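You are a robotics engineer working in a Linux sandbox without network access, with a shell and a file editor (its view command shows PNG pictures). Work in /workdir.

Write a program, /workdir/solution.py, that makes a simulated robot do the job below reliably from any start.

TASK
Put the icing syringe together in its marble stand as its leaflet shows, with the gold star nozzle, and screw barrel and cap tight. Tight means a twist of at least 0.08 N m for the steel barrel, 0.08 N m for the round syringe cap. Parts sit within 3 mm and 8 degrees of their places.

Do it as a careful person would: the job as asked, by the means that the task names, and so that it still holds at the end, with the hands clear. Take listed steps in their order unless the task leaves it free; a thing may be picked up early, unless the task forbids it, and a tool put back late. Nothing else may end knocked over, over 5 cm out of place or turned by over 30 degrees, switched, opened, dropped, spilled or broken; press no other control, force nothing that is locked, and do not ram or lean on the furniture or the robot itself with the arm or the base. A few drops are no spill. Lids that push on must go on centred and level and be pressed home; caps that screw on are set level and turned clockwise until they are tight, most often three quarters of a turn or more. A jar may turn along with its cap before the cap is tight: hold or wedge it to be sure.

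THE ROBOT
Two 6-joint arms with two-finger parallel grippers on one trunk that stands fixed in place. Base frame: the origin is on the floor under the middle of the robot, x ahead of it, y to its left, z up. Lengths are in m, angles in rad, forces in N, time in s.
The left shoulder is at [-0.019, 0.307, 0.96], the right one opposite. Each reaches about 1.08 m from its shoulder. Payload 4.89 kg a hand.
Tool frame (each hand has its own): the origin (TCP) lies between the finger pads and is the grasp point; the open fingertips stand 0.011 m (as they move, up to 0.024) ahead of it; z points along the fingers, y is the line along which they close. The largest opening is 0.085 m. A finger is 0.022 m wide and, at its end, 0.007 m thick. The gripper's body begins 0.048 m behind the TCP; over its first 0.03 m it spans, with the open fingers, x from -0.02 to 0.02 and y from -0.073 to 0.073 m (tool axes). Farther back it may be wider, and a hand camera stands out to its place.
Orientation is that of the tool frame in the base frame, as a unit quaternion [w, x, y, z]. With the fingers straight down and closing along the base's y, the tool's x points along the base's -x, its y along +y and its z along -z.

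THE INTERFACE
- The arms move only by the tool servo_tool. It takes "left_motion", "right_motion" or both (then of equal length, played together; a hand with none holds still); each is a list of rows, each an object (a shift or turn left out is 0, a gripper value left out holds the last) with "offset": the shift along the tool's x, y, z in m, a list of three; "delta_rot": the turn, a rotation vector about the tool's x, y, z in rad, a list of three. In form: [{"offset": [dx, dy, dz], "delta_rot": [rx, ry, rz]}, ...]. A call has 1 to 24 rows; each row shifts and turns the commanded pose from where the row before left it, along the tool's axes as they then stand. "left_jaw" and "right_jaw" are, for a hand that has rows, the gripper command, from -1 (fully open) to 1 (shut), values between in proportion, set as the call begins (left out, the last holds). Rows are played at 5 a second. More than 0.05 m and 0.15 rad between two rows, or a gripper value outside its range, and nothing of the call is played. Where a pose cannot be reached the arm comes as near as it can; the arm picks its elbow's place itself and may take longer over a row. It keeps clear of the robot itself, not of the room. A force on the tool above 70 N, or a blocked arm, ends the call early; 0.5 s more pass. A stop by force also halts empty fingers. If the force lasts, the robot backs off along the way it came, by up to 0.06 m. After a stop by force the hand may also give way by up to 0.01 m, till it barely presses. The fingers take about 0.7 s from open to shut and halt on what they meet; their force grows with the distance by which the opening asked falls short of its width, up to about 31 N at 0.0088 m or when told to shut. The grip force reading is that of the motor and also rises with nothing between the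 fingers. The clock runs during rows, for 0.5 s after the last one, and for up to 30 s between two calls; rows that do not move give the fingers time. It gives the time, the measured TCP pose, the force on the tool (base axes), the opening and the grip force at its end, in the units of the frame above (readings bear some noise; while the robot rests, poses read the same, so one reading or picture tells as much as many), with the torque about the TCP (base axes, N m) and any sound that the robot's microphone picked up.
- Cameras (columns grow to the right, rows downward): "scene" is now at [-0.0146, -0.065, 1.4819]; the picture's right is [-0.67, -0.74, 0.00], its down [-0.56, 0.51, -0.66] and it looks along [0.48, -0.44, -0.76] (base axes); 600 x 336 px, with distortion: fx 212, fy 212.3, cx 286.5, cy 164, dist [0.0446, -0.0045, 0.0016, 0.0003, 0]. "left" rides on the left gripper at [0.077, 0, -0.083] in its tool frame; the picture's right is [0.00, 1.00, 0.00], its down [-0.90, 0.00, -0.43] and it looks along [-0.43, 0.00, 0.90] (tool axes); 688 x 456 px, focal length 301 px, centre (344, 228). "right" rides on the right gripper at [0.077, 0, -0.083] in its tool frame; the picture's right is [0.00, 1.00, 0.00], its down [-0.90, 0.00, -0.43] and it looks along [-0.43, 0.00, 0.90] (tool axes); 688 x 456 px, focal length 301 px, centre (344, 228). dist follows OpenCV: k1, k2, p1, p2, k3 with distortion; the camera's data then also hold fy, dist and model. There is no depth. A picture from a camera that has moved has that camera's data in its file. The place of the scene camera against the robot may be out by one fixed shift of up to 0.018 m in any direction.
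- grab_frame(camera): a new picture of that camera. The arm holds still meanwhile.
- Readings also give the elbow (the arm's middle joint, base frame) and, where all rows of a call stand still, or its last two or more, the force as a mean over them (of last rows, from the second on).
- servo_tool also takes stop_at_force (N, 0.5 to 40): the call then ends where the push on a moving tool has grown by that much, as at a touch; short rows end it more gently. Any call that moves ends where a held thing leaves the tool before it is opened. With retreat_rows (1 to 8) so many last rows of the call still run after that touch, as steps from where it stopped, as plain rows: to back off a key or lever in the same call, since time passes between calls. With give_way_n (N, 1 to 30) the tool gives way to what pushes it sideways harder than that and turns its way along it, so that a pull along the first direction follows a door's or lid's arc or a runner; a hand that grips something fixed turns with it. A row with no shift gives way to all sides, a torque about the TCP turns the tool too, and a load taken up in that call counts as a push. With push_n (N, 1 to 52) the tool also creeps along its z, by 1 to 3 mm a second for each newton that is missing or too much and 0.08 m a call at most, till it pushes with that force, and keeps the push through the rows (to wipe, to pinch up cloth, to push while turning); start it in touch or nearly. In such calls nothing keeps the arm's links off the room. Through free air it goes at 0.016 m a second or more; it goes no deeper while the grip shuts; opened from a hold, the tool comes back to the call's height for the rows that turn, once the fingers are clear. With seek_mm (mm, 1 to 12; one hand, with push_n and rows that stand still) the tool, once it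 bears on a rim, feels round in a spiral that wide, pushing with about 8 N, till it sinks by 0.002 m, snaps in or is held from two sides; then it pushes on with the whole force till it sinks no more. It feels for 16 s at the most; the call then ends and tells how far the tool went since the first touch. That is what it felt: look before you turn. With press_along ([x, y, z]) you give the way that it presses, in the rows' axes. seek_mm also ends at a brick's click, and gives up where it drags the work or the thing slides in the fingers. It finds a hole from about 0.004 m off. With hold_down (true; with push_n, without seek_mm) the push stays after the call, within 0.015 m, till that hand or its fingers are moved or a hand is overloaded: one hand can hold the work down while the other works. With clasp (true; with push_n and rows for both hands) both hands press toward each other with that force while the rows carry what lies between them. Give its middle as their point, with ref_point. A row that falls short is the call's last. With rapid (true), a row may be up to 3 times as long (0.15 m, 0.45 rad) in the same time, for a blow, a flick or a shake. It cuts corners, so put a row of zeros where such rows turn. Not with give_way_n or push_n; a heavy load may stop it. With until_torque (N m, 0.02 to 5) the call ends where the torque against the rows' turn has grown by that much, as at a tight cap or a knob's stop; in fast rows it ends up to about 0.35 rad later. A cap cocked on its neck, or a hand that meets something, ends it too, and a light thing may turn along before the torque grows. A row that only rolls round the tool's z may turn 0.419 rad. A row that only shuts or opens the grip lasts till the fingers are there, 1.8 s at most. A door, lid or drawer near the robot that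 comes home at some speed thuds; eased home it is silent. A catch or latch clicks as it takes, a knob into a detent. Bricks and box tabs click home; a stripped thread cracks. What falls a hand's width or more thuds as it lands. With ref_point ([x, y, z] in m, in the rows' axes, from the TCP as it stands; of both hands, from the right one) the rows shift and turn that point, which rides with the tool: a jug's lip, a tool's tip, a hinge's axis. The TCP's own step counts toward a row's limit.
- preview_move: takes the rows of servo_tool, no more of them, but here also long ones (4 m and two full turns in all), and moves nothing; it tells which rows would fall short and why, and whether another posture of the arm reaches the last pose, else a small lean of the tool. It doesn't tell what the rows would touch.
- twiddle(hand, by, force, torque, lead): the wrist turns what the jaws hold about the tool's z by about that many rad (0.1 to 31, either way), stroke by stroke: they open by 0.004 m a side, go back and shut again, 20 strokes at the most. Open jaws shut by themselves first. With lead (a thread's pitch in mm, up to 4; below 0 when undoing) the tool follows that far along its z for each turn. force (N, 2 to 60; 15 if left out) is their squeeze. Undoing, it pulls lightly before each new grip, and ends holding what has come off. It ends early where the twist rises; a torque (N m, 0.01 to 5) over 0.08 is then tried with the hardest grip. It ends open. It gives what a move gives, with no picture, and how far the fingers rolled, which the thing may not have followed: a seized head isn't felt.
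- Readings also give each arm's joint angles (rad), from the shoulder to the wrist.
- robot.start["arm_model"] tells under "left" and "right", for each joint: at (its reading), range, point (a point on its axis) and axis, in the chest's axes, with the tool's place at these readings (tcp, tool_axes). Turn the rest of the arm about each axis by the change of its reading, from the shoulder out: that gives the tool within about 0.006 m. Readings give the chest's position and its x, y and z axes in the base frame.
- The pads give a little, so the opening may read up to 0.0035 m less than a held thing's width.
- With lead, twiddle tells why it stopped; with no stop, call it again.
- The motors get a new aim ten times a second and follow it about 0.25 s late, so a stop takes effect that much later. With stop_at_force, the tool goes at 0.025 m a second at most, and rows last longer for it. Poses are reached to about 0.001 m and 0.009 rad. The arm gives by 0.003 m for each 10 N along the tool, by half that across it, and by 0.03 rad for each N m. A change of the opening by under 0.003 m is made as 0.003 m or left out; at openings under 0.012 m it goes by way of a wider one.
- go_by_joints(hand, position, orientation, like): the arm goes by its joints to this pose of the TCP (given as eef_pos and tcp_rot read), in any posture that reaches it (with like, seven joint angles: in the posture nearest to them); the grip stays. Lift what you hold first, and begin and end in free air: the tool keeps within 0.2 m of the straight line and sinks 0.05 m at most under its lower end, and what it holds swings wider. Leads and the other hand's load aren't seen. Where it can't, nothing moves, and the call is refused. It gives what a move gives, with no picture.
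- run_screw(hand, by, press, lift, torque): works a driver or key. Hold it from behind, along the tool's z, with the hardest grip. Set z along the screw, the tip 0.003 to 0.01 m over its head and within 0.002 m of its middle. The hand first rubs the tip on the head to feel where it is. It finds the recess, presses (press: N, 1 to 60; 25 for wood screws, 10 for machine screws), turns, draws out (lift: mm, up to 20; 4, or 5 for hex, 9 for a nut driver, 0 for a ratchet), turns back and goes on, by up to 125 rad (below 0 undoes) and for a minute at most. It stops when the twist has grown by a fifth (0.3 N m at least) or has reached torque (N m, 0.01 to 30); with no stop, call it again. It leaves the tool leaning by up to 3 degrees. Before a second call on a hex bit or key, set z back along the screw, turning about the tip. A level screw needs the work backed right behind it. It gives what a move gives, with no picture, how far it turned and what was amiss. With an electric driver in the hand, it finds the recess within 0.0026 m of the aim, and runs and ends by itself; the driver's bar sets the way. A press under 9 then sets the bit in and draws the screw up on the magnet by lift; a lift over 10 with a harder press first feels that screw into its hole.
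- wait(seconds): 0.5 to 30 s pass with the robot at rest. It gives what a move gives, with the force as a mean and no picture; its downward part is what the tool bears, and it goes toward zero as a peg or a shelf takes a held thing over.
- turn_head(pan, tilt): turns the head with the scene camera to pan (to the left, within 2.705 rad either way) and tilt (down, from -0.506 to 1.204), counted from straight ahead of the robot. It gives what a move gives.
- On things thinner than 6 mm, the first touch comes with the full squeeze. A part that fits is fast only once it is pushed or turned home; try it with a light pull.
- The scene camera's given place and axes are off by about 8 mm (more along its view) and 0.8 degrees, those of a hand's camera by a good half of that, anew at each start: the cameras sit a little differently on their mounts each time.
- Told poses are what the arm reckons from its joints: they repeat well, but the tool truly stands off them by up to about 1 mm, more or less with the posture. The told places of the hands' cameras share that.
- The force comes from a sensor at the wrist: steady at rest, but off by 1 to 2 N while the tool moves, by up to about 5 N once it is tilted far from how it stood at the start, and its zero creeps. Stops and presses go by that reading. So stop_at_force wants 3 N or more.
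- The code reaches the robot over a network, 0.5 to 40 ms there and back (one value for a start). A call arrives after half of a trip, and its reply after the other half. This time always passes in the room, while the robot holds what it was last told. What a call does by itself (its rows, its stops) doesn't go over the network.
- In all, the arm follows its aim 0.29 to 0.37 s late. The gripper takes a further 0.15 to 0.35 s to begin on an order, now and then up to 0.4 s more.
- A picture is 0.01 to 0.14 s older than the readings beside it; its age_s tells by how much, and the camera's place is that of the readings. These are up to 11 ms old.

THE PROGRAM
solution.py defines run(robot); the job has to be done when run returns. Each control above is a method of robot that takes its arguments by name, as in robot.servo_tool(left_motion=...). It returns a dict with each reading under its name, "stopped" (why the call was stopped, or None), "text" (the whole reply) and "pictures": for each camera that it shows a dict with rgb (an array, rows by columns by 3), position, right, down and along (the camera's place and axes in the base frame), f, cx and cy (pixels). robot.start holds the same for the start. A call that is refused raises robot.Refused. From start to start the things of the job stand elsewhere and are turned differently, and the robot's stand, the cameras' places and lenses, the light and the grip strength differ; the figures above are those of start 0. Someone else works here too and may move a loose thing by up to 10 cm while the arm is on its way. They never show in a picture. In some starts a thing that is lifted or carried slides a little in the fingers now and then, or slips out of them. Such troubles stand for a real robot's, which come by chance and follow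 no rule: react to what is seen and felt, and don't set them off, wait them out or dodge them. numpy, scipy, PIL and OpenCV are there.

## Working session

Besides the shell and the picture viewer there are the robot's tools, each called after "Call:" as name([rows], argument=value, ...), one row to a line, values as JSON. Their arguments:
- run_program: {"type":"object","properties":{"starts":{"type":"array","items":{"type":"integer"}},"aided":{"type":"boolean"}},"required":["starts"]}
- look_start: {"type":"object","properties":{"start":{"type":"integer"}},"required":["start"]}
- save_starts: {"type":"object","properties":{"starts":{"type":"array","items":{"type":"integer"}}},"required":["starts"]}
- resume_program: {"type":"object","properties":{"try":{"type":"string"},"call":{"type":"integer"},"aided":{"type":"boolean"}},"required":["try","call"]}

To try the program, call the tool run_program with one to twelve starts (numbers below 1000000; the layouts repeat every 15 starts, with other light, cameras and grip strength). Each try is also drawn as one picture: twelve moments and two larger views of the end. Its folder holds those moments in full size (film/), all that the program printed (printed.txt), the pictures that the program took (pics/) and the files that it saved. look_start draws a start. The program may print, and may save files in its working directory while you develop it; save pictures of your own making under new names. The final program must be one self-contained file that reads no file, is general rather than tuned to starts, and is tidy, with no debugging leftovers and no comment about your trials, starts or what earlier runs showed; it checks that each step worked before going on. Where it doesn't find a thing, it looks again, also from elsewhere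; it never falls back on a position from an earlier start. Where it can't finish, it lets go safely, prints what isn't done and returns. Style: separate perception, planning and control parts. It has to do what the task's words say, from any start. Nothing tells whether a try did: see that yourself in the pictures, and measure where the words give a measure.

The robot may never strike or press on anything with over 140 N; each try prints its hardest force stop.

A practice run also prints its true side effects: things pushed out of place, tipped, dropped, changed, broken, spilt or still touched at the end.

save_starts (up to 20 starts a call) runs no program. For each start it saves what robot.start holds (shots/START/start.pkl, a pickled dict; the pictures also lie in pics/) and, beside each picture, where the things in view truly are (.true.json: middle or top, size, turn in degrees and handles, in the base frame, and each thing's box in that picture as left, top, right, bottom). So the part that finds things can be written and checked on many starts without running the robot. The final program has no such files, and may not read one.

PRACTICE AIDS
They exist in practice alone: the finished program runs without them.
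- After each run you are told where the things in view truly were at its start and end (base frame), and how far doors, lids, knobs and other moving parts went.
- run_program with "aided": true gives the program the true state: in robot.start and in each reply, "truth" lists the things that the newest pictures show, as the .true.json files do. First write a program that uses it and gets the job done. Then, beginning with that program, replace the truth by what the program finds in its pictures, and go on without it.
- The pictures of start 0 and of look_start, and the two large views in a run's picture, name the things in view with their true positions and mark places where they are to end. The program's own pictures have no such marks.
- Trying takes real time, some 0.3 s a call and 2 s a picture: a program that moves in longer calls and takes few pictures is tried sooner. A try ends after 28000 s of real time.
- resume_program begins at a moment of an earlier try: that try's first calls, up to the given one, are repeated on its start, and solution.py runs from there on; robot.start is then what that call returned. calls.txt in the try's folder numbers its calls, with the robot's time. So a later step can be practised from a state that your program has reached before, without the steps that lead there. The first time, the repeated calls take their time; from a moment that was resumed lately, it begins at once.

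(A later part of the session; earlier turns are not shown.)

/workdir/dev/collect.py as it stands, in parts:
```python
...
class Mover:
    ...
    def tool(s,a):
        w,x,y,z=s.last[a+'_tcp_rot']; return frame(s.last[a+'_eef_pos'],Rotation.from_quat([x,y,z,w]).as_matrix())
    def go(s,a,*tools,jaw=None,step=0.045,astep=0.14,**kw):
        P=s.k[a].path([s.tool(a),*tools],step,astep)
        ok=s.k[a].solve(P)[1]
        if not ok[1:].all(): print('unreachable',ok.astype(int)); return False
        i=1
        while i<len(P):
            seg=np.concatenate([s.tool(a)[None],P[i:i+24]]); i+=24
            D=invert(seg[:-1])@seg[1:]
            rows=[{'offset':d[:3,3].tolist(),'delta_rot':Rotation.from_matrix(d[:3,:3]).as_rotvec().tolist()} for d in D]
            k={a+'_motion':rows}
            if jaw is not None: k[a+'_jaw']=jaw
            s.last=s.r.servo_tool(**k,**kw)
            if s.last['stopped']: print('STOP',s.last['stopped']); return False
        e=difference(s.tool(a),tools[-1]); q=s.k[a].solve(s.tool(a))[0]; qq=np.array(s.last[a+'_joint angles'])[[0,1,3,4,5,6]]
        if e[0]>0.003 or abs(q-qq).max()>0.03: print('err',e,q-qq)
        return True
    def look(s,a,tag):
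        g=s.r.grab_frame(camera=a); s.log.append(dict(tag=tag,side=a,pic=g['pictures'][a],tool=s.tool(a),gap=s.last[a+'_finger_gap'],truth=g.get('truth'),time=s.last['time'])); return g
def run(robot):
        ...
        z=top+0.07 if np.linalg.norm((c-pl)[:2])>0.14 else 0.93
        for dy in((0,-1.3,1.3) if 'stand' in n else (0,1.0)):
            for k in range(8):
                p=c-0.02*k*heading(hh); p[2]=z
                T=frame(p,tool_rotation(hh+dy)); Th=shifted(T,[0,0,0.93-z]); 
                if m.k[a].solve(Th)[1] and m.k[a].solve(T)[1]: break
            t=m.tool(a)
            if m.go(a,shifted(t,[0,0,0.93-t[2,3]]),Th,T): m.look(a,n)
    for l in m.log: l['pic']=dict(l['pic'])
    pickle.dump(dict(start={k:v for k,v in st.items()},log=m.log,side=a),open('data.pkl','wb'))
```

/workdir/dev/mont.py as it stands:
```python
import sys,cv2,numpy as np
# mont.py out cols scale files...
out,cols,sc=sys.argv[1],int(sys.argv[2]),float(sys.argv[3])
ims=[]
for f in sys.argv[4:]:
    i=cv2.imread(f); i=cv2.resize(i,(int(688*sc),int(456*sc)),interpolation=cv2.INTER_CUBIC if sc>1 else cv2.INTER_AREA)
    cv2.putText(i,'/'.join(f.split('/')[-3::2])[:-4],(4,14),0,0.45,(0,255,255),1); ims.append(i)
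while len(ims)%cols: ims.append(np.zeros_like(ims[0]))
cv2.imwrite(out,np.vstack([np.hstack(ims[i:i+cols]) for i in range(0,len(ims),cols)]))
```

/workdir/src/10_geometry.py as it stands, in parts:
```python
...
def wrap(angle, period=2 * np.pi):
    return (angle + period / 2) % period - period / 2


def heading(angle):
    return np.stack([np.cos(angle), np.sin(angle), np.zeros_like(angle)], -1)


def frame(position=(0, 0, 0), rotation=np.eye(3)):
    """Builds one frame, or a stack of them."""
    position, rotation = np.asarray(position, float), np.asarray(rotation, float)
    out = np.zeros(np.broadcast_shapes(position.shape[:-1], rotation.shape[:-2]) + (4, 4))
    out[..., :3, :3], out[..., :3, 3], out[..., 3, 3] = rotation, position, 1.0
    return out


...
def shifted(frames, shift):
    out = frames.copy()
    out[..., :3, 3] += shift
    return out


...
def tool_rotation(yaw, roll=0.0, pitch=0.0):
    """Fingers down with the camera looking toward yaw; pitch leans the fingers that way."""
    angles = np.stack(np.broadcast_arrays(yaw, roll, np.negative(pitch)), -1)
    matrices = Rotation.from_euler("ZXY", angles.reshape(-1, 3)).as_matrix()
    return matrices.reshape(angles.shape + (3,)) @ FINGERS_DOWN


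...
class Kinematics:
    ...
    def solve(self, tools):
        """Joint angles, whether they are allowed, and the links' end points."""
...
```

Call:
run_program(starts=[1,3], aided=true)

```text
start 1: the program ran to its end; ended at 72 s after 45 calls; force stops 0; side effects: none; picture: runs/009_start1/film.png
truly, at the start (base frame, m): marble syringe stand middle [0.865, -0.089, 0.765], turned -70.0 degrees; six-sided collar middle [0.708, -0.323, 0.754], turned 32.0 degrees; star nozzle middle [0.774, 0.085, 0.759], turned 133.0 degrees; plunger middle [0.796, -0.276, 0.809], turned -147.0 degrees; steel barrel middle [0.581, -0.091, 0.762], turned 179.0 degrees; round syringe cap middle [0.647, -0.173, 0.749], turned 137.0 degrees; plain nozzle middle [0.668, 0.088, 0.767], turned -45.0 degrees; nozzle block middle [0.647, 0.067, 0.758], turned -45.0 degrees; hulled strawberry middle [0.839, -0.393, 0.761], turned -45.0 degrees
truly, at the end (base frame, m): marble syringe stand middle [0.865, -0.089, 0.765], turned -70.0 degrees; six-sided collar middle [0.708, -0.323, 0.754], turned 32.0 degrees; star nozzle middle [0.774, 0.085, 0.759], turned 133.0 degrees; plunger middle [0.796, -0.276, 0.809], turned -147.0 degrees; steel barrel middle [0.581, -0.091, 0.762], turned 179.0 degrees; round syringe cap middle [0.647, -0.173, 0.749], turned 137.0 degrees; nozzle block middle [0.647, 0.067, 0.758], turned -45.0 degrees; plain nozzle middle [0.668, 0.088, 0.767], turned -45.0 degrees; hulled strawberry middle [0.839, -0.393, 0.761], turned -45.0 degrees; hulled strawberry middle [0.881, -0.351, 0.761], turned 165.0 degrees; hulled strawberry middle [0.877, -0.431, 0.761], turned 25.0 degrees; hulled strawberry middle [0.919, -0.389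, 0.761], turned -125.0 degrees; strawberry plate middle [0.898, -0.41, 0.744], turned -45.0 degrees; hulled strawberry middle [0.957, -0.427, 0.761], turned -55.0 degrees; icing syringe leaflet middle [0.978, 0.09, 0.873], turned -43.0 degrees

start 3: the program ran to its end; ended at 74 s after 45 calls; force stops 0; side effects: none; picture: runs/009_start3/film.png
truly, at the start (base frame, m): marble syringe stand middle [0.653, -0.517, 0.765], turned -94.0 degrees; six-sided collar middle [0.515, -0.518, 0.754], turned -11.0 degrees; star nozzle middle [0.515, -0.378, 0.759], turned 64.0 degrees; plunger middle [0.779, -0.626, 0.809], turned 44.0 degrees; steel barrel middle [0.78, -0.473, 0.762], turned -60.0 degrees; round syringe cap middle [0.505, -0.63, 0.749], turned 165.0 degrees; hulled strawberry middle [0.575, -0.821, 0.761], turned 120.0 degrees; hulled strawberry middle [0.515, -0.821, 0.761], turned -90.0 degrees; plain nozzle middle [0.735, -0.36, 0.767], turned -90.0 degrees; nozzle block middle [0.705, -0.36, 0.758], turned -90.0 degrees; hulled strawberry middle [0.575, -0.875, 0.761], turned -170.0 degrees; hulled strawberry middle [0.515, -0.875, 0.761], turned -20.0 degrees
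truly, at the end (base frame, m): marble syringe stand middle [0.653, -0.517, 0.765], turned -94.0 degrees; six-sided collar middle [0.515, -0.518, 0.754], turned -11.0 degrees; star nozzle middle [0.515, -0.378, 0.759], turned 64.0 degrees; plunger middle [0.779, -0.626, 0.809], turned 44.0 degrees; steel barrel middle [0.78, -0.473, 0.762], turned -60.0 degrees; round syringe cap middle [0.505, -0.63, 0.749], turned 165.0 degrees; hulled strawberry middle [0.515, -0.821, 0.761], turned -90.0 degrees; hulled strawberry middle [0.575, -0.821, 0.761], turned 120.0 degrees; strawberry plate middle [0.545, -0.875, 0.744], turned -90.0 degrees; nozzle block middle [0.705, -0.36, 0.758], turned -90.0 degrees; plain nozzle middle [0.735, -0.36, 0.767], turned -90.0 degrees; icing syringe leaflet middle [0.946, -0.535, 0.873], turned -90.0 degrees
```

```bash
cd /workdir; ls runs/ runs/009*; cat runs/009*/printed.txt;  f=$(ls runs/009*/pics/*.png | tail -n +4); python3 dev/mont.py pics/m.jpg 5 0.55 $f
```

```text
runs/:
002_start1
003_start0
004_start0
005_start0
006_start5
007_start5
008_start5
009_start1
009_start3

runs/009_start1:
calls.txt
data.pkl
film
film.png
pics
printed.txt
solution.py

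runs/009_start3:
calls.txt
data.pkl
film
film.png
pics
printed.txt
solution.py
```

View /workdir/pics/m.jpg

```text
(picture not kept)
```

```bash
cd /workdir
python3 - <<'EOF'
s=open('dev/collect.py').read()
s=s.replace("""    for l in m.log: l['pic']=dict""","""    def upd(g):
        for t in g['truth']: TT[t['name']]=t
    def jaw(j): m.last=robot.servo_tool(**{a+'_motion':[{}]*3,a+'_jaw':j})
    def st_(n,tag):
        upd(m.look(a,tag+' '+n)); t=TT[n]; T=m.tool(a)
        rel=T[:3,:3].T@(np.array(t['centre'])-T[:3,3])
        m.notes.append((n[-6:],tag,m.last['time'],np.round(rel*1000).astype(int).tolist(),t['tilt'],m.last[a+'_finger_gap'],np.array(t['centre']).tolist()))
    m.notes=[]
    for n,zg,w in(('six-sided collar',0.778,0.052),('star nozzle',0.793,0.03),('plunger',0.882,0.015),('round syringe cap',0.764,0.054)):
        t=m.tool(a); m.go(a,shifted(t,[0,0,0.93-t[2,3]]),jaw=1-(w+0.018)/0.0425)
        ok=False
        for rep in range(3):
            c=np.array(TT[n]['centre']); hh=np.arctan2(*(c-m.k[a].base)[1::-1])
            ys=np.radians(TT[n]['yaw']+60*np.arange(6)) if 'collar' in n else hh+np.linspace(-1.2,1.2,9)
            ys=[y for y in ys if abs(wrap(y-hh))<1.3]
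            oth=np.array([v['centre'] for k,v in TT.items() if k!=n and 'leaflet' not in k])[:,:2]
            y=max(ys,key=lambda y:min(np.linalg.norm(oth-(c+s*0.05*heading(y+np.pi/2))[:2],axis=1).min() for s in(1,-1)))
            G=frame([c[0],c[1],zg],tool_rotation(y))
            if not m.k[a].solve(shifted(G,[0,0,0.08]))[1] or TT[n]['tilt']>20: break
            t=m.tool(a)
            if not m.go(a,shifted(t,[0,0,0.93-t[2,3]]),shifted(G,[0,0,0.93-zg]),shifted(G,[0,0,0.07])): break
            st_(n,'pre')
            if np.linalg.norm(np.array(TT[n]['centre'])-c)>0.003: print('MOVED at pre',n,c,TT[n]['centre'],TT[n]['tilt'],m.last['time']); continue
            m.go(a,G,step=0.02); st_(n,'at')
            if np.linalg.norm(np.array(TT[n]['centre'])-c)>0.003: print('MOVED at grasp',n,c,TT[n]['centre'],TT[n]['tilt'],m.last['time']); continue
            ok=True; break
        if not ok: continue
        jaw(1); H=shifted(G,[0,0,0.06]); H2=shifted(H,-0.01*heading(hh))
        ok=m.go(a,H,step=0.02); st_(n,'held')
        for i in range(2):
            if not ok: break
            ok=m.go(a,*[shifted(H,0.02*heading(hh+2+j)) for j in range(0,16,2)],H,step=0.02); st_(n,'held')
        if ok: m.go(a,shifted(G,[0,0,0.015]),step=0.02); m.go(a,shifted(G,[0,0,-0.01]),step=0.003,stop_at_force=3)
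        jaw(1-(w+0.018)/0.0425); t=m.tool(a); m.go(a,shifted(t,[0,0,0.07]),step=0.02); st_(n,'left')
    open('notes.txt','w').write('\\n'.join(map(str,m.notes)))
    for l in m.log: l['pic']=dict""").replace("print('STOP',s.last['stopped']); return False","'as was asked' in s.last['stopped'] or print('STOP',s.last['time'],s.last['stopped'][:150]); return False")
open('dev/collect.py','w').write(s)
EOF
cat src/10_geometry.py dev/collect.py > solution.py
```

```text
(no output)
```

Call:
run_program(starts=[15,17,19,20,21,22,23,24,25,26,27,29], aided=true)

```text
start 15: the program ran to its end; ended at 168 s after 109 calls; force stops 0; side effects: none; picture: runs/010_start15/film.png
truly, at the start (base frame, m): marble syringe stand middle [0.597, -0.551, 0.765], turned -5.0 degrees; six-sided collar middle [0.568, -0.368, 0.754], turned 111.0 degrees; star nozzle middle [0.455, -0.335, 0.759], turned 81.0 degrees; plunger middle [0.737, -0.519, 0.809], turned -121.0 degrees; steel barrel middle [0.509, -0.447, 0.762], turned -180.0 degrees; round syringe cap middle [0.699, -0.665, 0.749], turned -60.0 degrees; nozzle block middle [0.705, -0.31, 0.758], turned -90.0 degrees; hulled strawberry middle [0.515, -0.771, 0.761], turned -90.0 degrees; plain nozzle middle [0.735, -0.31, 0.767], turned -90.0 degrees
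truly, at the end (base frame, m): marble syringe stand middle [0.597, -0.551, 0.765], turned -5.0 degrees; six-sided collar middle [0.568, -0.369, 0.754], turned 111.0 degrees; star nozzle middle [0.455, -0.335, 0.759], turned 81.0 degrees; plunger middle [0.738, -0.531, 0.809], turned -122.0 degrees; steel barrel middle [0.509, -0.447, 0.762], turned -180.0 degrees; round syringe cap middle [0.699, -0.665, 0.749], turned -60.0 degrees; hulled strawberry middle [0.575, -0.771, 0.761], turned 120.0 degrees; small red velvet cake middle [0.72, -0.835, 0.787], turned -90.0 degrees; hulled strawberry middle [0.515, -0.771, 0.761], turned -90.0 degrees; strawberry plate middle [0.545, -0.825, 0.744], turned -90.0 degrees; hulled strawberry middle [0.515, -0.825, 0.761], turned -20.0 degrees; hulled strawberry middle [0.575, -0.879, 0.761], turned -100.0 degrees; icing syringe leaflet middle [0.948, -0.524, 0.873], turned -75.0 degrees; hulled strawberry middle [0.515, -0.879, 0.761], turned 50.0 degrees; plain nozzle middle [0.735, -0.31, 0.767], turned -90.0 degrees; nozzle block middle [0.705, -0.31, 0.758], turned -90.0 degrees
STOP 139.0 stopped in row 14 (right hand): the held thing left the tool; the commanded pose is now the measured one

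start 17: the program ran to its end; ended at 124 s after 81 calls; force stops 0; side effects: none; picture: runs/010_start17/film.png
truly, at the start (base frame, m): marble syringe stand middle [0.676, 0.025, 0.765], turned 132.0 degrees; six-sided collar middle [0.535, 0.097, 0.754], turned 128.0 degrees; star nozzle middle [0.681, 0.261, 0.759], turned -81.0 degrees; plunger middle [0.866, 0.042, 0.809], turned -31.0 degrees; steel barrel middle [0.85, -0.078, 0.762], turned 37.0 degrees; round syringe cap middle [0.497, -0.016, 0.749], turned -143.0 degrees; plain nozzle middle [0.633, 0.194, 0.767], turned -45.0 degrees; nozzle block middle [0.612, 0.173, 0.758], turned -45.0 degrees; icing syringe leaflet middle [0.903, 0.25, 0.873], turned -48.0 degrees
truly, at the end (base frame, m): marble syringe stand middle [0.676, 0.025, 0.765], turned 132.0 degrees; six-sided collar middle [0.536, 0.098, 0.754], turned 128.0 degrees; star nozzle middle [0.681, 0.261, 0.759], turned -81.0 degrees; plunger middle [0.866, 0.042, 0.809], turned -31.0 degrees; steel barrel middle [0.85, -0.078, 0.762], turned 37.0 degrees; round syringe cap middle [0.498, -0.017, 0.749], turned -149.0 degrees; nozzle block middle [0.612, 0.173, 0.758], turned -45.0 degrees; plain nozzle middle [0.633, 0.194, 0.767], turned -45.0 degrees

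start 19: the program ran to its end; ended at 124 s after 81 calls; force stops 0; side effects: none; picture: runs/010_start19/film.png
truly, at the start (base frame, m): marble syringe stand middle [0.81, -0.008, 0.765], turned -36.0 degrees; six-sided collar middle [0.617, 0.063, 0.754], turned -87.0 degrees; star nozzle middle [0.774, 0.154, 0.759], turned -35.0 degrees; plunger middle [0.884, 0.07, 0.809], turned -75.0 degrees; steel barrel middle [0.547, -0.027, 0.762], turned 106.0 degrees; round syringe cap middle [0.877, -0.108, 0.749], turned 112.0 degrees; plain nozzle middle [0.704, 0.194, 0.767], turned -45.0 degrees; nozzle block middle [0.682, 0.173, 0.758], turned -45.0 degrees; hulled strawberry middle [0.874, -0.287, 0.761], turned -45.0 degrees; hulled strawberry middle [0.916, -0.245, 0.761], turned 165.0 degrees; hulled strawberry middle [0.912, -0.325, 0.761], turned 25.0 degrees; strawberry plate middle [0.933, -0.304, 0.744], turned -45.0 degrees; hulled strawberry middle [0.955, -0.283, 0.761], turned -125.0 degrees
truly, at the end (base frame, m): marble syringe stand middle [0.81, -0.008, 0.765], turned -36.0 degrees; six-sided collar middle [0.618, 0.062, 0.754], turned -86.0 degrees; star nozzle middle [0.774, 0.154, 0.759], turned -35.0 degrees; plunger middle [0.884, 0.07, 0.809], turned -75.0 degrees; steel barrel middle [0.547, -0.027, 0.762], turned 106.0 degrees; round syringe cap middle [0.876, -0.109, 0.749], turned 112.0 degrees; hulled strawberry middle [0.916, -0.245, 0.761], turned 165.0 degrees; hulled strawberry middle [0.874, -0.287, 0.761], turned -45.0 degrees; hulled strawberry middle [0.955, -0.283, 0.761], turned -125.0 degrees; small red velvet cake middle [1.064, -0.187, 0.787], turned -45.0 degrees; strawberry plate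 middle [0.933, -0.304, 0.744], turned -45.0 degrees; hulled strawberry middle [0.912, -0.325, 0.761], turned 25.0 degrees; hulled strawberry middle [0.993, -0.321, 0.761], turned -55.0 degrees; hulled strawberry middle [0.95, -0.363, 0.761], turned 95.0 degrees; icing syringe leaflet middle [0.97, 0.205, 0.873], turned -43.0 degrees; nozzle block middle [0.682, 0.173, 0.758], turned -45.0 degrees

start 20: the program ran to its end; ended at 166 s after 113 calls; force stops 0; side effects: none; picture: runs/010_start20/film.png
truly, at the start (base frame, m): marble syringe stand middle [0.567, -0.481, 0.765], turned 175.0 degrees; six-sided collar middle [0.429, -0.379, 0.754], turned 151.0 degrees; star nozzle middle [0.534, -0.374, 0.759], turned -85.0 degrees; plunger middle [0.72, -0.669, 0.809], turned 23.0 degrees; steel barrel middle [0.423, -0.559, 0.762], turned -61.0 degrees; round syringe cap middle [0.52, -0.635, 0.749], turned 180.0 degrees; hulled strawberry middle [0.465, -0.821, 0.761], turned -90.0 degrees; nozzle block middle [0.655, -0.36, 0.758], turned -90.0 degrees; hulled strawberry middle [0.525, -0.821, 0.761], turned 120.0 degrees; plain nozzle middle [0.685, -0.36, 0.767], turned -90.0 degrees; hulled strawberry middle [0.465, -0.875, 0.761], turned -20.0 degrees; hulled strawberry middle [0.525, -0.875, 0.761], turned -170.0 degrees; strawberry plate middle [0.495, -0.875, 0.744], turned -90.0 degrees
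truly, at the end (base frame, m): marble syringe stand middle [0.567, -0.481, 0.765], turned 175.0 degrees; six-sided collar middle [0.43, -0.38, 0.754], turned 151.0 degrees; star nozzle middle [0.534, -0.375, 0.759], turned -85.0 degrees; plunger middle [0.718, -0.671, 0.809], turned 23.0 degrees; steel barrel middle [0.423, -0.559, 0.762], turned -61.0 degrees; round syringe cap middle [0.52, -0.636, 0.749], turned -179.0 degrees; hulled strawberry middle [0.525, -0.821, 0.761], turned 120.0 degrees; hulled strawberry middle [0.465, -0.821, 0.761], turned -90.0 degrees; hulled strawberry middle [0.465, -0.875, 0.761], turned -20.0 degrees; strawberry plate middle [0.495, -0.875, 0.744], turned -90.0 degrees; small red velvet cake middle [0.67, -0.885, 0.787], turned -90.0 degrees; hulled strawberry middle [0.465, -0.929, 0.761], turned 50.0 degrees; nozzle block middle [0.655, -0.36, 0.758], turned -90.0 degrees; plain nozzle middle [0.685, -0.36, 0.767], turned -90.0 degrees; icing syringe leaflet middle [0.894, -0.564, 0.873], turned -91.0 degrees
err (np.float64(0.012553069596162765), 0.15002257044298453) [0.00253869 0.00127121 0.00119922 0.00390535 0.00076075 0.00255734]
err (np.float64(0.19890469423177076), 0.9521909435165051) [-0.00119171  0.00134203  0.00136216  0.00222523 -0.00116173 -0.0022341 ]

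start 21: the program ran to its end; ended at 163 s after 107 calls; force stops 0; side effects: none; picture: runs/010_start21/film.png
truly, at the start (base frame, m): marble syringe stand middle [0.784, 0.032, 0.765], turned 148.0 degrees; six-sided collar middle [0.612, 0.021, 0.754], turned 41.0 degrees; star nozzle middle [0.737, 0.135, 0.759], turned 131.0 degrees; plunger middle [0.902, -0.177, 0.809], turned -169.0 degrees; steel barrel middle [0.668, -0.073, 0.762], turned -6.0 degrees; round syringe cap middle [0.503, 0.033, 0.749], turned 11.0 degrees; plain nozzle middle [0.668, 0.159, 0.767], turned -45.0 degrees; nozzle block middle [0.647, 0.138, 0.758], turned -45.0 degrees; icing syringe leaflet middle [0.928, 0.178, 0.873], turned -41.0 degrees; hulled strawberry middle [0.839, -0.322, 0.761], turned -45.0 degrees; hulled strawberry middle [0.881, -0.28, 0.761], turned 165.0 degrees; hulled strawberry middle [0.877, -0.361, 0.761], turned 25.0 degrees
truly, at the end (base frame, m): marble syringe stand middle [0.784, 0.032, 0.765], turned 148.0 degrees; six-sided collar middle [0.613, 0.022, 0.754], turned 41.0 degrees; star nozzle middle [0.737, 0.136, 0.759], turned 131.0 degrees; plunger middle [0.958, -0.102, 0.754], turned 140.0 degrees; steel barrel middle [0.668, -0.073, 0.762], turned -6.0 degrees; round syringe cap middle [0.503, 0.033, 0.749], turned 11.0 degrees; nozzle block middle [0.647, 0.138, 0.758], turned -45.0 degrees; plain nozzle middle [0.668, 0.159, 0.767], turned -45.0 degrees; icing syringe leaflet middle [0.928, 0.178, 0.873], turned -41.0 degrees
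unreachable [1 1 1 1 1 1 0 0 1 1 1 1 0 0 1 1 1 1]
unreachable [1 1 0 0 0]

start 22: the program ran to its end; ended at 145 s after 97 calls; force stops 0; side effects: none; picture: runs/010_start22/film.png
truly, at the start (base frame, m): marble syringe stand middle [0.846, -0.17, 0.765], turned 114.0 degrees; six-sided collar middle [0.618, -0.01, 0.754], turned -71.0 degrees; star nozzle middle [0.611, 0.107, 0.759], turned 128.0 degrees; plunger middle [0.871, -0.005, 0.809], turned -96.0 degrees; steel barrel middle [0.85, 0.133, 0.762], turned 125.0 degrees; round syringe cap middle [0.742, -0.056, 0.749], turned 120.0 degrees; plain nozzle middle [0.739, 0.159, 0.767], turned -45.0 degrees; nozzle block middle [0.718, 0.138, 0.758], turned -45.0 degrees; hulled strawberry middle [0.909, -0.322, 0.761], turned -45.0 degrees; hulled strawberry middle [0.952, -0.28, 0.761], turned 165.0 degrees; hulled strawberry middle [0.948, -0.36, 0.761], turned 25.0 degrees; strawberry plate middle [0.969, -0.339, 0.744], turned -45.0 degrees
truly, at the end (base frame, m): marble syringe stand middle [0.846, -0.17, 0.765], turned 114.0 degrees; six-sided collar middle [0.618, -0.01, 0.754], turned -71.0 degrees; star nozzle middle [0.611, 0.106, 0.759], turned 128.0 degrees; plunger middle [0.871, -0.005, 0.809], turned -96.0 degrees; steel barrel middle [0.85, 0.133, 0.762], turned 125.0 degrees; round syringe cap middle [0.742, -0.056, 0.749], turned 120.0 degrees; nozzle block middle [0.718, 0.138, 0.758], turned -45.0 degrees; plain nozzle middle [0.739, 0.159, 0.767], turned -45.0 degrees; hulled strawberry middle [0.952, -0.28, 0.761], turned 165.0 degrees; hulled strawberry middle [0.909, -0.322, 0.761], turned -45.0 degrees; hulled strawberry middle [0.99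, -0.318, 0.761], turned -125.0 degrees; strawberry plate middle [0.969, -0.339, 0.744], turned -45.0 degrees; icing syringe leaflet middle [1.053, 0.181, 0.873], turned -51.0 degrees; hulled strawberry middle [1.028, -0.356, 0.761], turned -55.0 degrees

start 23: the program ran to its end; ended at 126 s after 81 calls; force stops 0; side effects: none; picture: runs/010_start23/film.png
truly, at the start (base frame, m): marble syringe stand middle [0.755, -0.04, 0.765], turned 133.0 degrees; six-sided collar middle [0.631, -0.017, 0.754], turned -138.0 degrees; star nozzle middle [0.863, -0.164, 0.759], turned 135.0 degrees; plunger middle [0.854, 0.122, 0.809], turned -117.0 degrees; steel barrel middle [0.71, -0.177, 0.762], turned 110.0 degrees; round syringe cap middle [0.91, -0.086, 0.749], turned 81.0 degrees; plain nozzle middle [0.704, 0.124, 0.767], turned -45.0 degrees; nozzle block middle [0.682, 0.103, 0.758], turned -45.0 degrees; icing syringe leaflet middle [0.996, 0.183, 0.873], turned -43.0 degrees
truly, at the end (base frame, m): marble syringe stand middle [0.755, -0.04, 0.765], turned 133.0 degrees; six-sided collar middle [0.631, -0.017, 0.754], turned -138.0 degrees; star nozzle middle [0.863, -0.163, 0.759], turned 135.0 degrees; plunger middle [0.854, 0.122, 0.809], turned -117.0 degrees; steel barrel middle [0.71, -0.177, 0.762], turned 110.0 degrees; round syringe cap middle [0.91, -0.086, 0.749], turned 81.0 degrees; hulled strawberry middle [0.917, -0.315, 0.761], turned 165.0 degrees; hulled strawberry middle [0.874, -0.357, 0.761], turned -45.0 degrees; small red velvet cake middle [1.064, -0.258, 0.787], turned -45.0 degrees; hulled strawberry middle [0.955, -0.353, 0.761], turned -125.0 degrees; strawberry plate middle [0.934, -0.374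, 0.744], turned -45.0 degrees; hulled strawberry middle [0.993, -0.391, 0.761], turned -55.0 degrees; plain nozzle middle [0.704, 0.124, 0.767], turned -45.0 degrees; nozzle block middle [0.682, 0.103, 0.758], turned -45.0 degrees; icing syringe leaflet middle [0.996, 0.183, 0.873], turned -43.0 degrees

start 24: the program ran to its end; ended at 170 s after 113 calls; force stops 0; side effects: none; picture: runs/010_start24/film.png
truly, at the start (base frame, m): marble syringe stand middle [0.833, -0.052, 0.765], turned -64.0 degrees; six-sided collar middle [0.67, -0.248, 0.754], turned -69.0 degrees; star nozzle middle [0.838, -0.224, 0.759], turned 60.0 degrees; plunger middle [0.783, -0.186, 0.809], turned -113.0 degrees; steel barrel middle [0.755, -0.334, 0.762], turned -81.0 degrees; round syringe cap middle [0.575, -0.088, 0.749], turned -111.0 degrees; plain nozzle middle [0.704, 0.053, 0.767], turned -45.0 degrees; nozzle block middle [0.682, 0.032, 0.758], turned -45.0 degrees; hulled strawberry middle [0.874, -0.429, 0.761], turned -45.0 degrees; hulled strawberry middle [0.912, -0.467, 0.761], turned 25.0 degrees; hulled strawberry middle [0.916, -0.386, 0.761], turned 165.0 degrees; strawberry plate middle [0.933, -0.445, 0.744], turned -45.0 degrees; icing syringe leaflet middle [1.007, 0.073, 0.873], turned -46.0 degrees; hulled strawberry middle [0.955, -0.424, 0.761], turned -125.0 degrees; hulled strawberry middle [0.95, -0.505, 0.761], turned 95.0 degrees; hulled strawberry middle [0.993, -0.462, 0.761], turned -55.0 degrees
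truly, at the end (base frame, m): marble syringe stand middle [0.833, -0.052, 0.765], turned -64.0 degrees; six-sided collar middle [0.67, -0.248, 0.754], turned -69.0 degrees; star nozzle middle [0.838, -0.223, 0.759], turned 60.0 degrees; plunger middle [0.783, -0.186, 0.809], turned -109.0 degrees; steel barrel middle [0.755, -0.334, 0.762], turned -81.0 degrees; round syringe cap middle [0.543, -0.156, 0.749], turned -116.0 degrees; nozzle block middle [0.682, 0.032, 0.758], turned -45.0 degrees; plain nozzle middle [0.704, 0.053, 0.767], turned -45.0 degrees; hulled strawberry middle [0.874, -0.429, 0.761], turned -45.0 degrees; hulled strawberry middle [0.916, -0.386, 0.761], turned 165.0 degrees

start 25: the program ran to its end; ended at 174 s after 113 calls; force stops 0; side effects: none; picture: runs/010_start25/film.png
truly, at the start (base frame, m): marble syringe stand middle [0.785, -0.047, 0.765], turned 132.0 degrees; six-sided collar middle [0.533, -0.041, 0.754], turned 76.0 degrees; star nozzle middle [0.626, -0.1, 0.759], turned -89.0 degrees; plunger middle [0.611, -0.006, 0.809], turned 141.0 degrees; steel barrel middle [0.746, -0.229, 0.762], turned 56.0 degrees; round syringe cap middle [0.889, -0.144, 0.749], turned -16.0 degrees; plain nozzle middle [0.668, 0.159, 0.767], turned -45.0 degrees; nozzle block middle [0.647, 0.138, 0.758], turned -45.0 degrees; icing syringe leaflet middle [0.913, 0.176, 0.873], turned -47.0 degrees; hulled strawberry middle [0.839, -0.322, 0.761], turned -45.0 degrees; hulled strawberry middle [0.877, -0.36, 0.761], turned 25.0 degrees; hulled strawberry middle [0.881, -0.28, 0.761], turned 165.0 degrees; strawberry plate middle [0.898, -0.339, 0.744], turned -45.0 degrees; hulled strawberry middle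 [0.919, -0.318, 0.761], turned -125.0 degrees; hulled strawberry middle [0.915, -0.398, 0.761], turned 95.0 degrees
truly, at the end (base frame, m): marble syringe stand middle [0.785, -0.047, 0.765], turned 132.0 degrees; six-sided collar middle [0.533, -0.041, 0.754], turned 76.0 degrees; star nozzle middle [0.626, -0.099, 0.759], turned -90.0 degrees; plunger middle [0.61, -0.006, 0.809], turned 140.0 degrees; steel barrel middle [0.746, -0.229, 0.762], turned 56.0 degrees; round syringe cap middle [0.889, -0.145, 0.749], turned -16.0 degrees; hulled strawberry middle [0.881, -0.28, 0.761], turned 165.0 degrees; small red velvet cake middle [1.029, -0.222, 0.787], turned -45.0 degrees; hulled strawberry middle [0.919, -0.318, 0.761], turned -125.0 degrees; hulled strawberry middle [0.839, -0.322, 0.761], turned -45.0 degrees; strawberry plate middle [0.898, -0.339, 0.744], turned -45.0 degrees; hulled strawberry middle [0.877, -0.36, 0.761], turned 25.0 degrees; hulled strawberry middle [0.958, -0.356, 0.761], turned -55.0 degrees; hulled strawberry middle [0.915, -0.398, 0.761], turned 95.0 degrees; icing syringe leaflet middle [0.913, 0.176, 0.873], turned -47.0 degrees; nozzle block middle [0.647, 0.138, 0.758], turned -45.0 degrees

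start 26: the program ran to its end; ended at 118 s after 79 calls; force stops 0; side effects: none; picture: runs/010_start26/film.png
truly, at the start (base frame, m): marble syringe stand middle [0.746, -0.052, 0.765], turned 66.0 degrees; six-sided collar middle [0.558, 0.01, 0.754], turned 45.0 degrees; star nozzle middle [0.622, -0.093, 0.759], turned -22.0 degrees; plunger middle [0.885, -0.016, 0.809], turned -95.0 degrees; steel barrel middle [0.849, -0.213, 0.762], turned -25.0 degrees; round syringe cap middle [0.918, -0.114, 0.749], turned -54.0 degrees; plain nozzle middle [0.704, 0.124, 0.767], turned -45.0 degrees; nozzle block middle [0.682, 0.103, 0.758], turned -45.0 degrees; hulled strawberry middle [0.874, -0.357, 0.761], turned -45.0 degrees; hulled strawberry middle [0.912, -0.396, 0.761], turned 25.0 degrees; hulled strawberry middle [0.917, -0.315, 0.761], turned 165.0 degrees; strawberry plate middle [0.934, -0.374, 0.744], turned -45.0 degrees; hulled strawberry middle [0.951, -0.434, 0.761], turned 95.0 degrees
truly, at the end (base frame, m): marble syringe stand middle [0.746, -0.052, 0.765], turned 66.0 degrees; six-sided collar middle [0.548, 0.013, 0.754], turned 45.0 degrees; star nozzle middle [0.622, -0.093, 0.759], turned -22.0 degrees; plunger middle [0.885, -0.016, 0.809], turned -95.0 degrees; steel barrel middle [0.849, -0.213, 0.762], turned -25.0 degrees; round syringe cap middle [0.918, -0.114, 0.749], turned -54.0 degrees; nozzle block middle [0.682, 0.103, 0.758], turned -45.0 degrees; plain nozzle middle [0.704, 0.124, 0.767], turned -45.0 degrees; hulled strawberry middle [0.874, -0.357, 0.761], turned -45.0 degrees; hulled strawberry middle [0.917, -0.315, 0.761], turned 165.0 degrees
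STOP 86.7 stopped in row 3 (right hand): the held thing left the tool; the commanded pose is now the measured one

start 27: the program ran to its end; ended at 170 s after 113 calls; force stops 0; side effects: none; picture: runs/010_start27/film.png
truly, at the start (base frame, m): marble syringe stand middle [0.629, -0.519, 0.765], turned -155.0 degrees; six-sided collar middle [0.637, -0.4, 0.754], turned -89.0 degrees; star nozzle middle [0.514, -0.348, 0.759], turned -157.0 degrees; plunger middle [0.68, -0.668, 0.809], turned -174.0 degrees; steel barrel middle [0.469, -0.497, 0.762], turned 109.0 degrees; round syringe cap middle [0.505, -0.663, 0.749], turned 129.0 degrees; plain nozzle middle [0.685, -0.31, 0.767], turned -90.0 degrees; nozzle block middle [0.655, -0.31, 0.758], turned -90.0 degrees; hulled strawberry middle [0.465, -0.771, 0.761], turned -90.0 degrees; hulled strawberry middle [0.525, -0.771, 0.761], turned 120.0 degrees
truly, at the end (base frame, m): marble syringe stand middle [0.629, -0.519, 0.765], turned -155.0 degrees; six-sided collar middle [0.638, -0.4, 0.754], turned -89.0 degrees; star nozzle middle [0.514, -0.348, 0.759], turned -165.0 degrees; plunger middle [0.679, -0.666, 0.809], turned -174.0 degrees; steel barrel middle [0.429, -0.418, 0.762], turned 19.0 degrees; round syringe cap middle [0.505, -0.663, 0.749], turned 130.0 degrees; hulled strawberry middle [0.525, -0.771, 0.761], turned 120.0 degrees; hulled strawberry middle [0.525, -0.825, 0.761], turned -170.0 degrees; strawberry plate middle [0.495, -0.825, 0.744], turned -90.0 degrees; hulled strawberry middle [0.525, -0.879, 0.761], turned -100.0 degrees; small red velvet cake middle [0.67, -0.835, 0.787], turned -90.0 degrees; icing syringe leaflet middle [0.874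, -0.563, 0.873], turned -87.0 degrees; nozzle block middle [0.655, -0.31, 0.758], turned -90.0 degrees; plain nozzle middle [0.685, -0.31, 0.767], turned -90.0 degrees; large red velvet cake middle [0.6, -1.07, 0.79], turned -90.0 degrees

start 29: the program ran to its end; ended at 167 s after 111 calls; force stops 0; side effects: none; picture: runs/010_start29/film.png
truly, at the start (base frame, m): marble syringe stand middle [0.763, 0.063, 0.765], turned -4.0 degrees; six-sided collar middle [0.541, 0.054, 0.754], turned -113.0 degrees; star nozzle middle [0.66, -0.096, 0.759], turned -178.0 degrees; plunger middle [0.593, 0.0, 0.809], turned -30.0 degrees; steel barrel middle [0.967, -0.068, 0.762], turned -60.0 degrees; round syringe cap middle [0.747, -0.193, 0.749], turned 83.0 degrees; plain nozzle middle [0.704, 0.194, 0.767], turned -45.0 degrees; nozzle block middle [0.682, 0.173, 0.758], turned -45.0 degrees
truly, at the end (base frame, m): marble syringe stand middle [0.763, 0.063, 0.765], turned -4.0 degrees; six-sided collar middle [0.541, 0.054, 0.754], turned -113.0 degrees; star nozzle middle [0.66, -0.095, 0.759], turned 173.0 degrees; plunger middle [0.673, -0.039, 0.754], turned -145.0 degrees; steel barrel middle [0.967, -0.068, 0.762], turned -60.0 degrees; round syringe cap middle [0.747, -0.194, 0.749], turned 84.0 degrees; hulled strawberry middle [0.874, -0.287, 0.761], turned -45.0 degrees; hulled strawberry middle [0.916, -0.245, 0.761], turned 165.0 degrees; hulled strawberry middle [0.912, -0.325, 0.761], turned 25.0 degrees; strawberry plate middle [0.933, -0.304, 0.744], turned -45.0 degrees; hulled strawberry middle [0.955, -0.283, 0.761], turned -125.0 degrees; hulled strawberry middle [0.95, -0.363, 0.761], turned 95.0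 degrees; hulled strawberry middle [0.993, -0.321, 0.761], turned -55.0 degrees; small red velvet cake middle [1.064, -0.187, 0.787], turned -45.0 degrees; nozzle block middle [0.682, 0.173, 0.758], turned -45.0 degrees; plain nozzle middle [0.704, 0.194, 0.767], turned -45.0 degrees
STOP 138.8 stopped in row 17 (right hand): the held thing left the tool; the commanded pose is now the measured one
```

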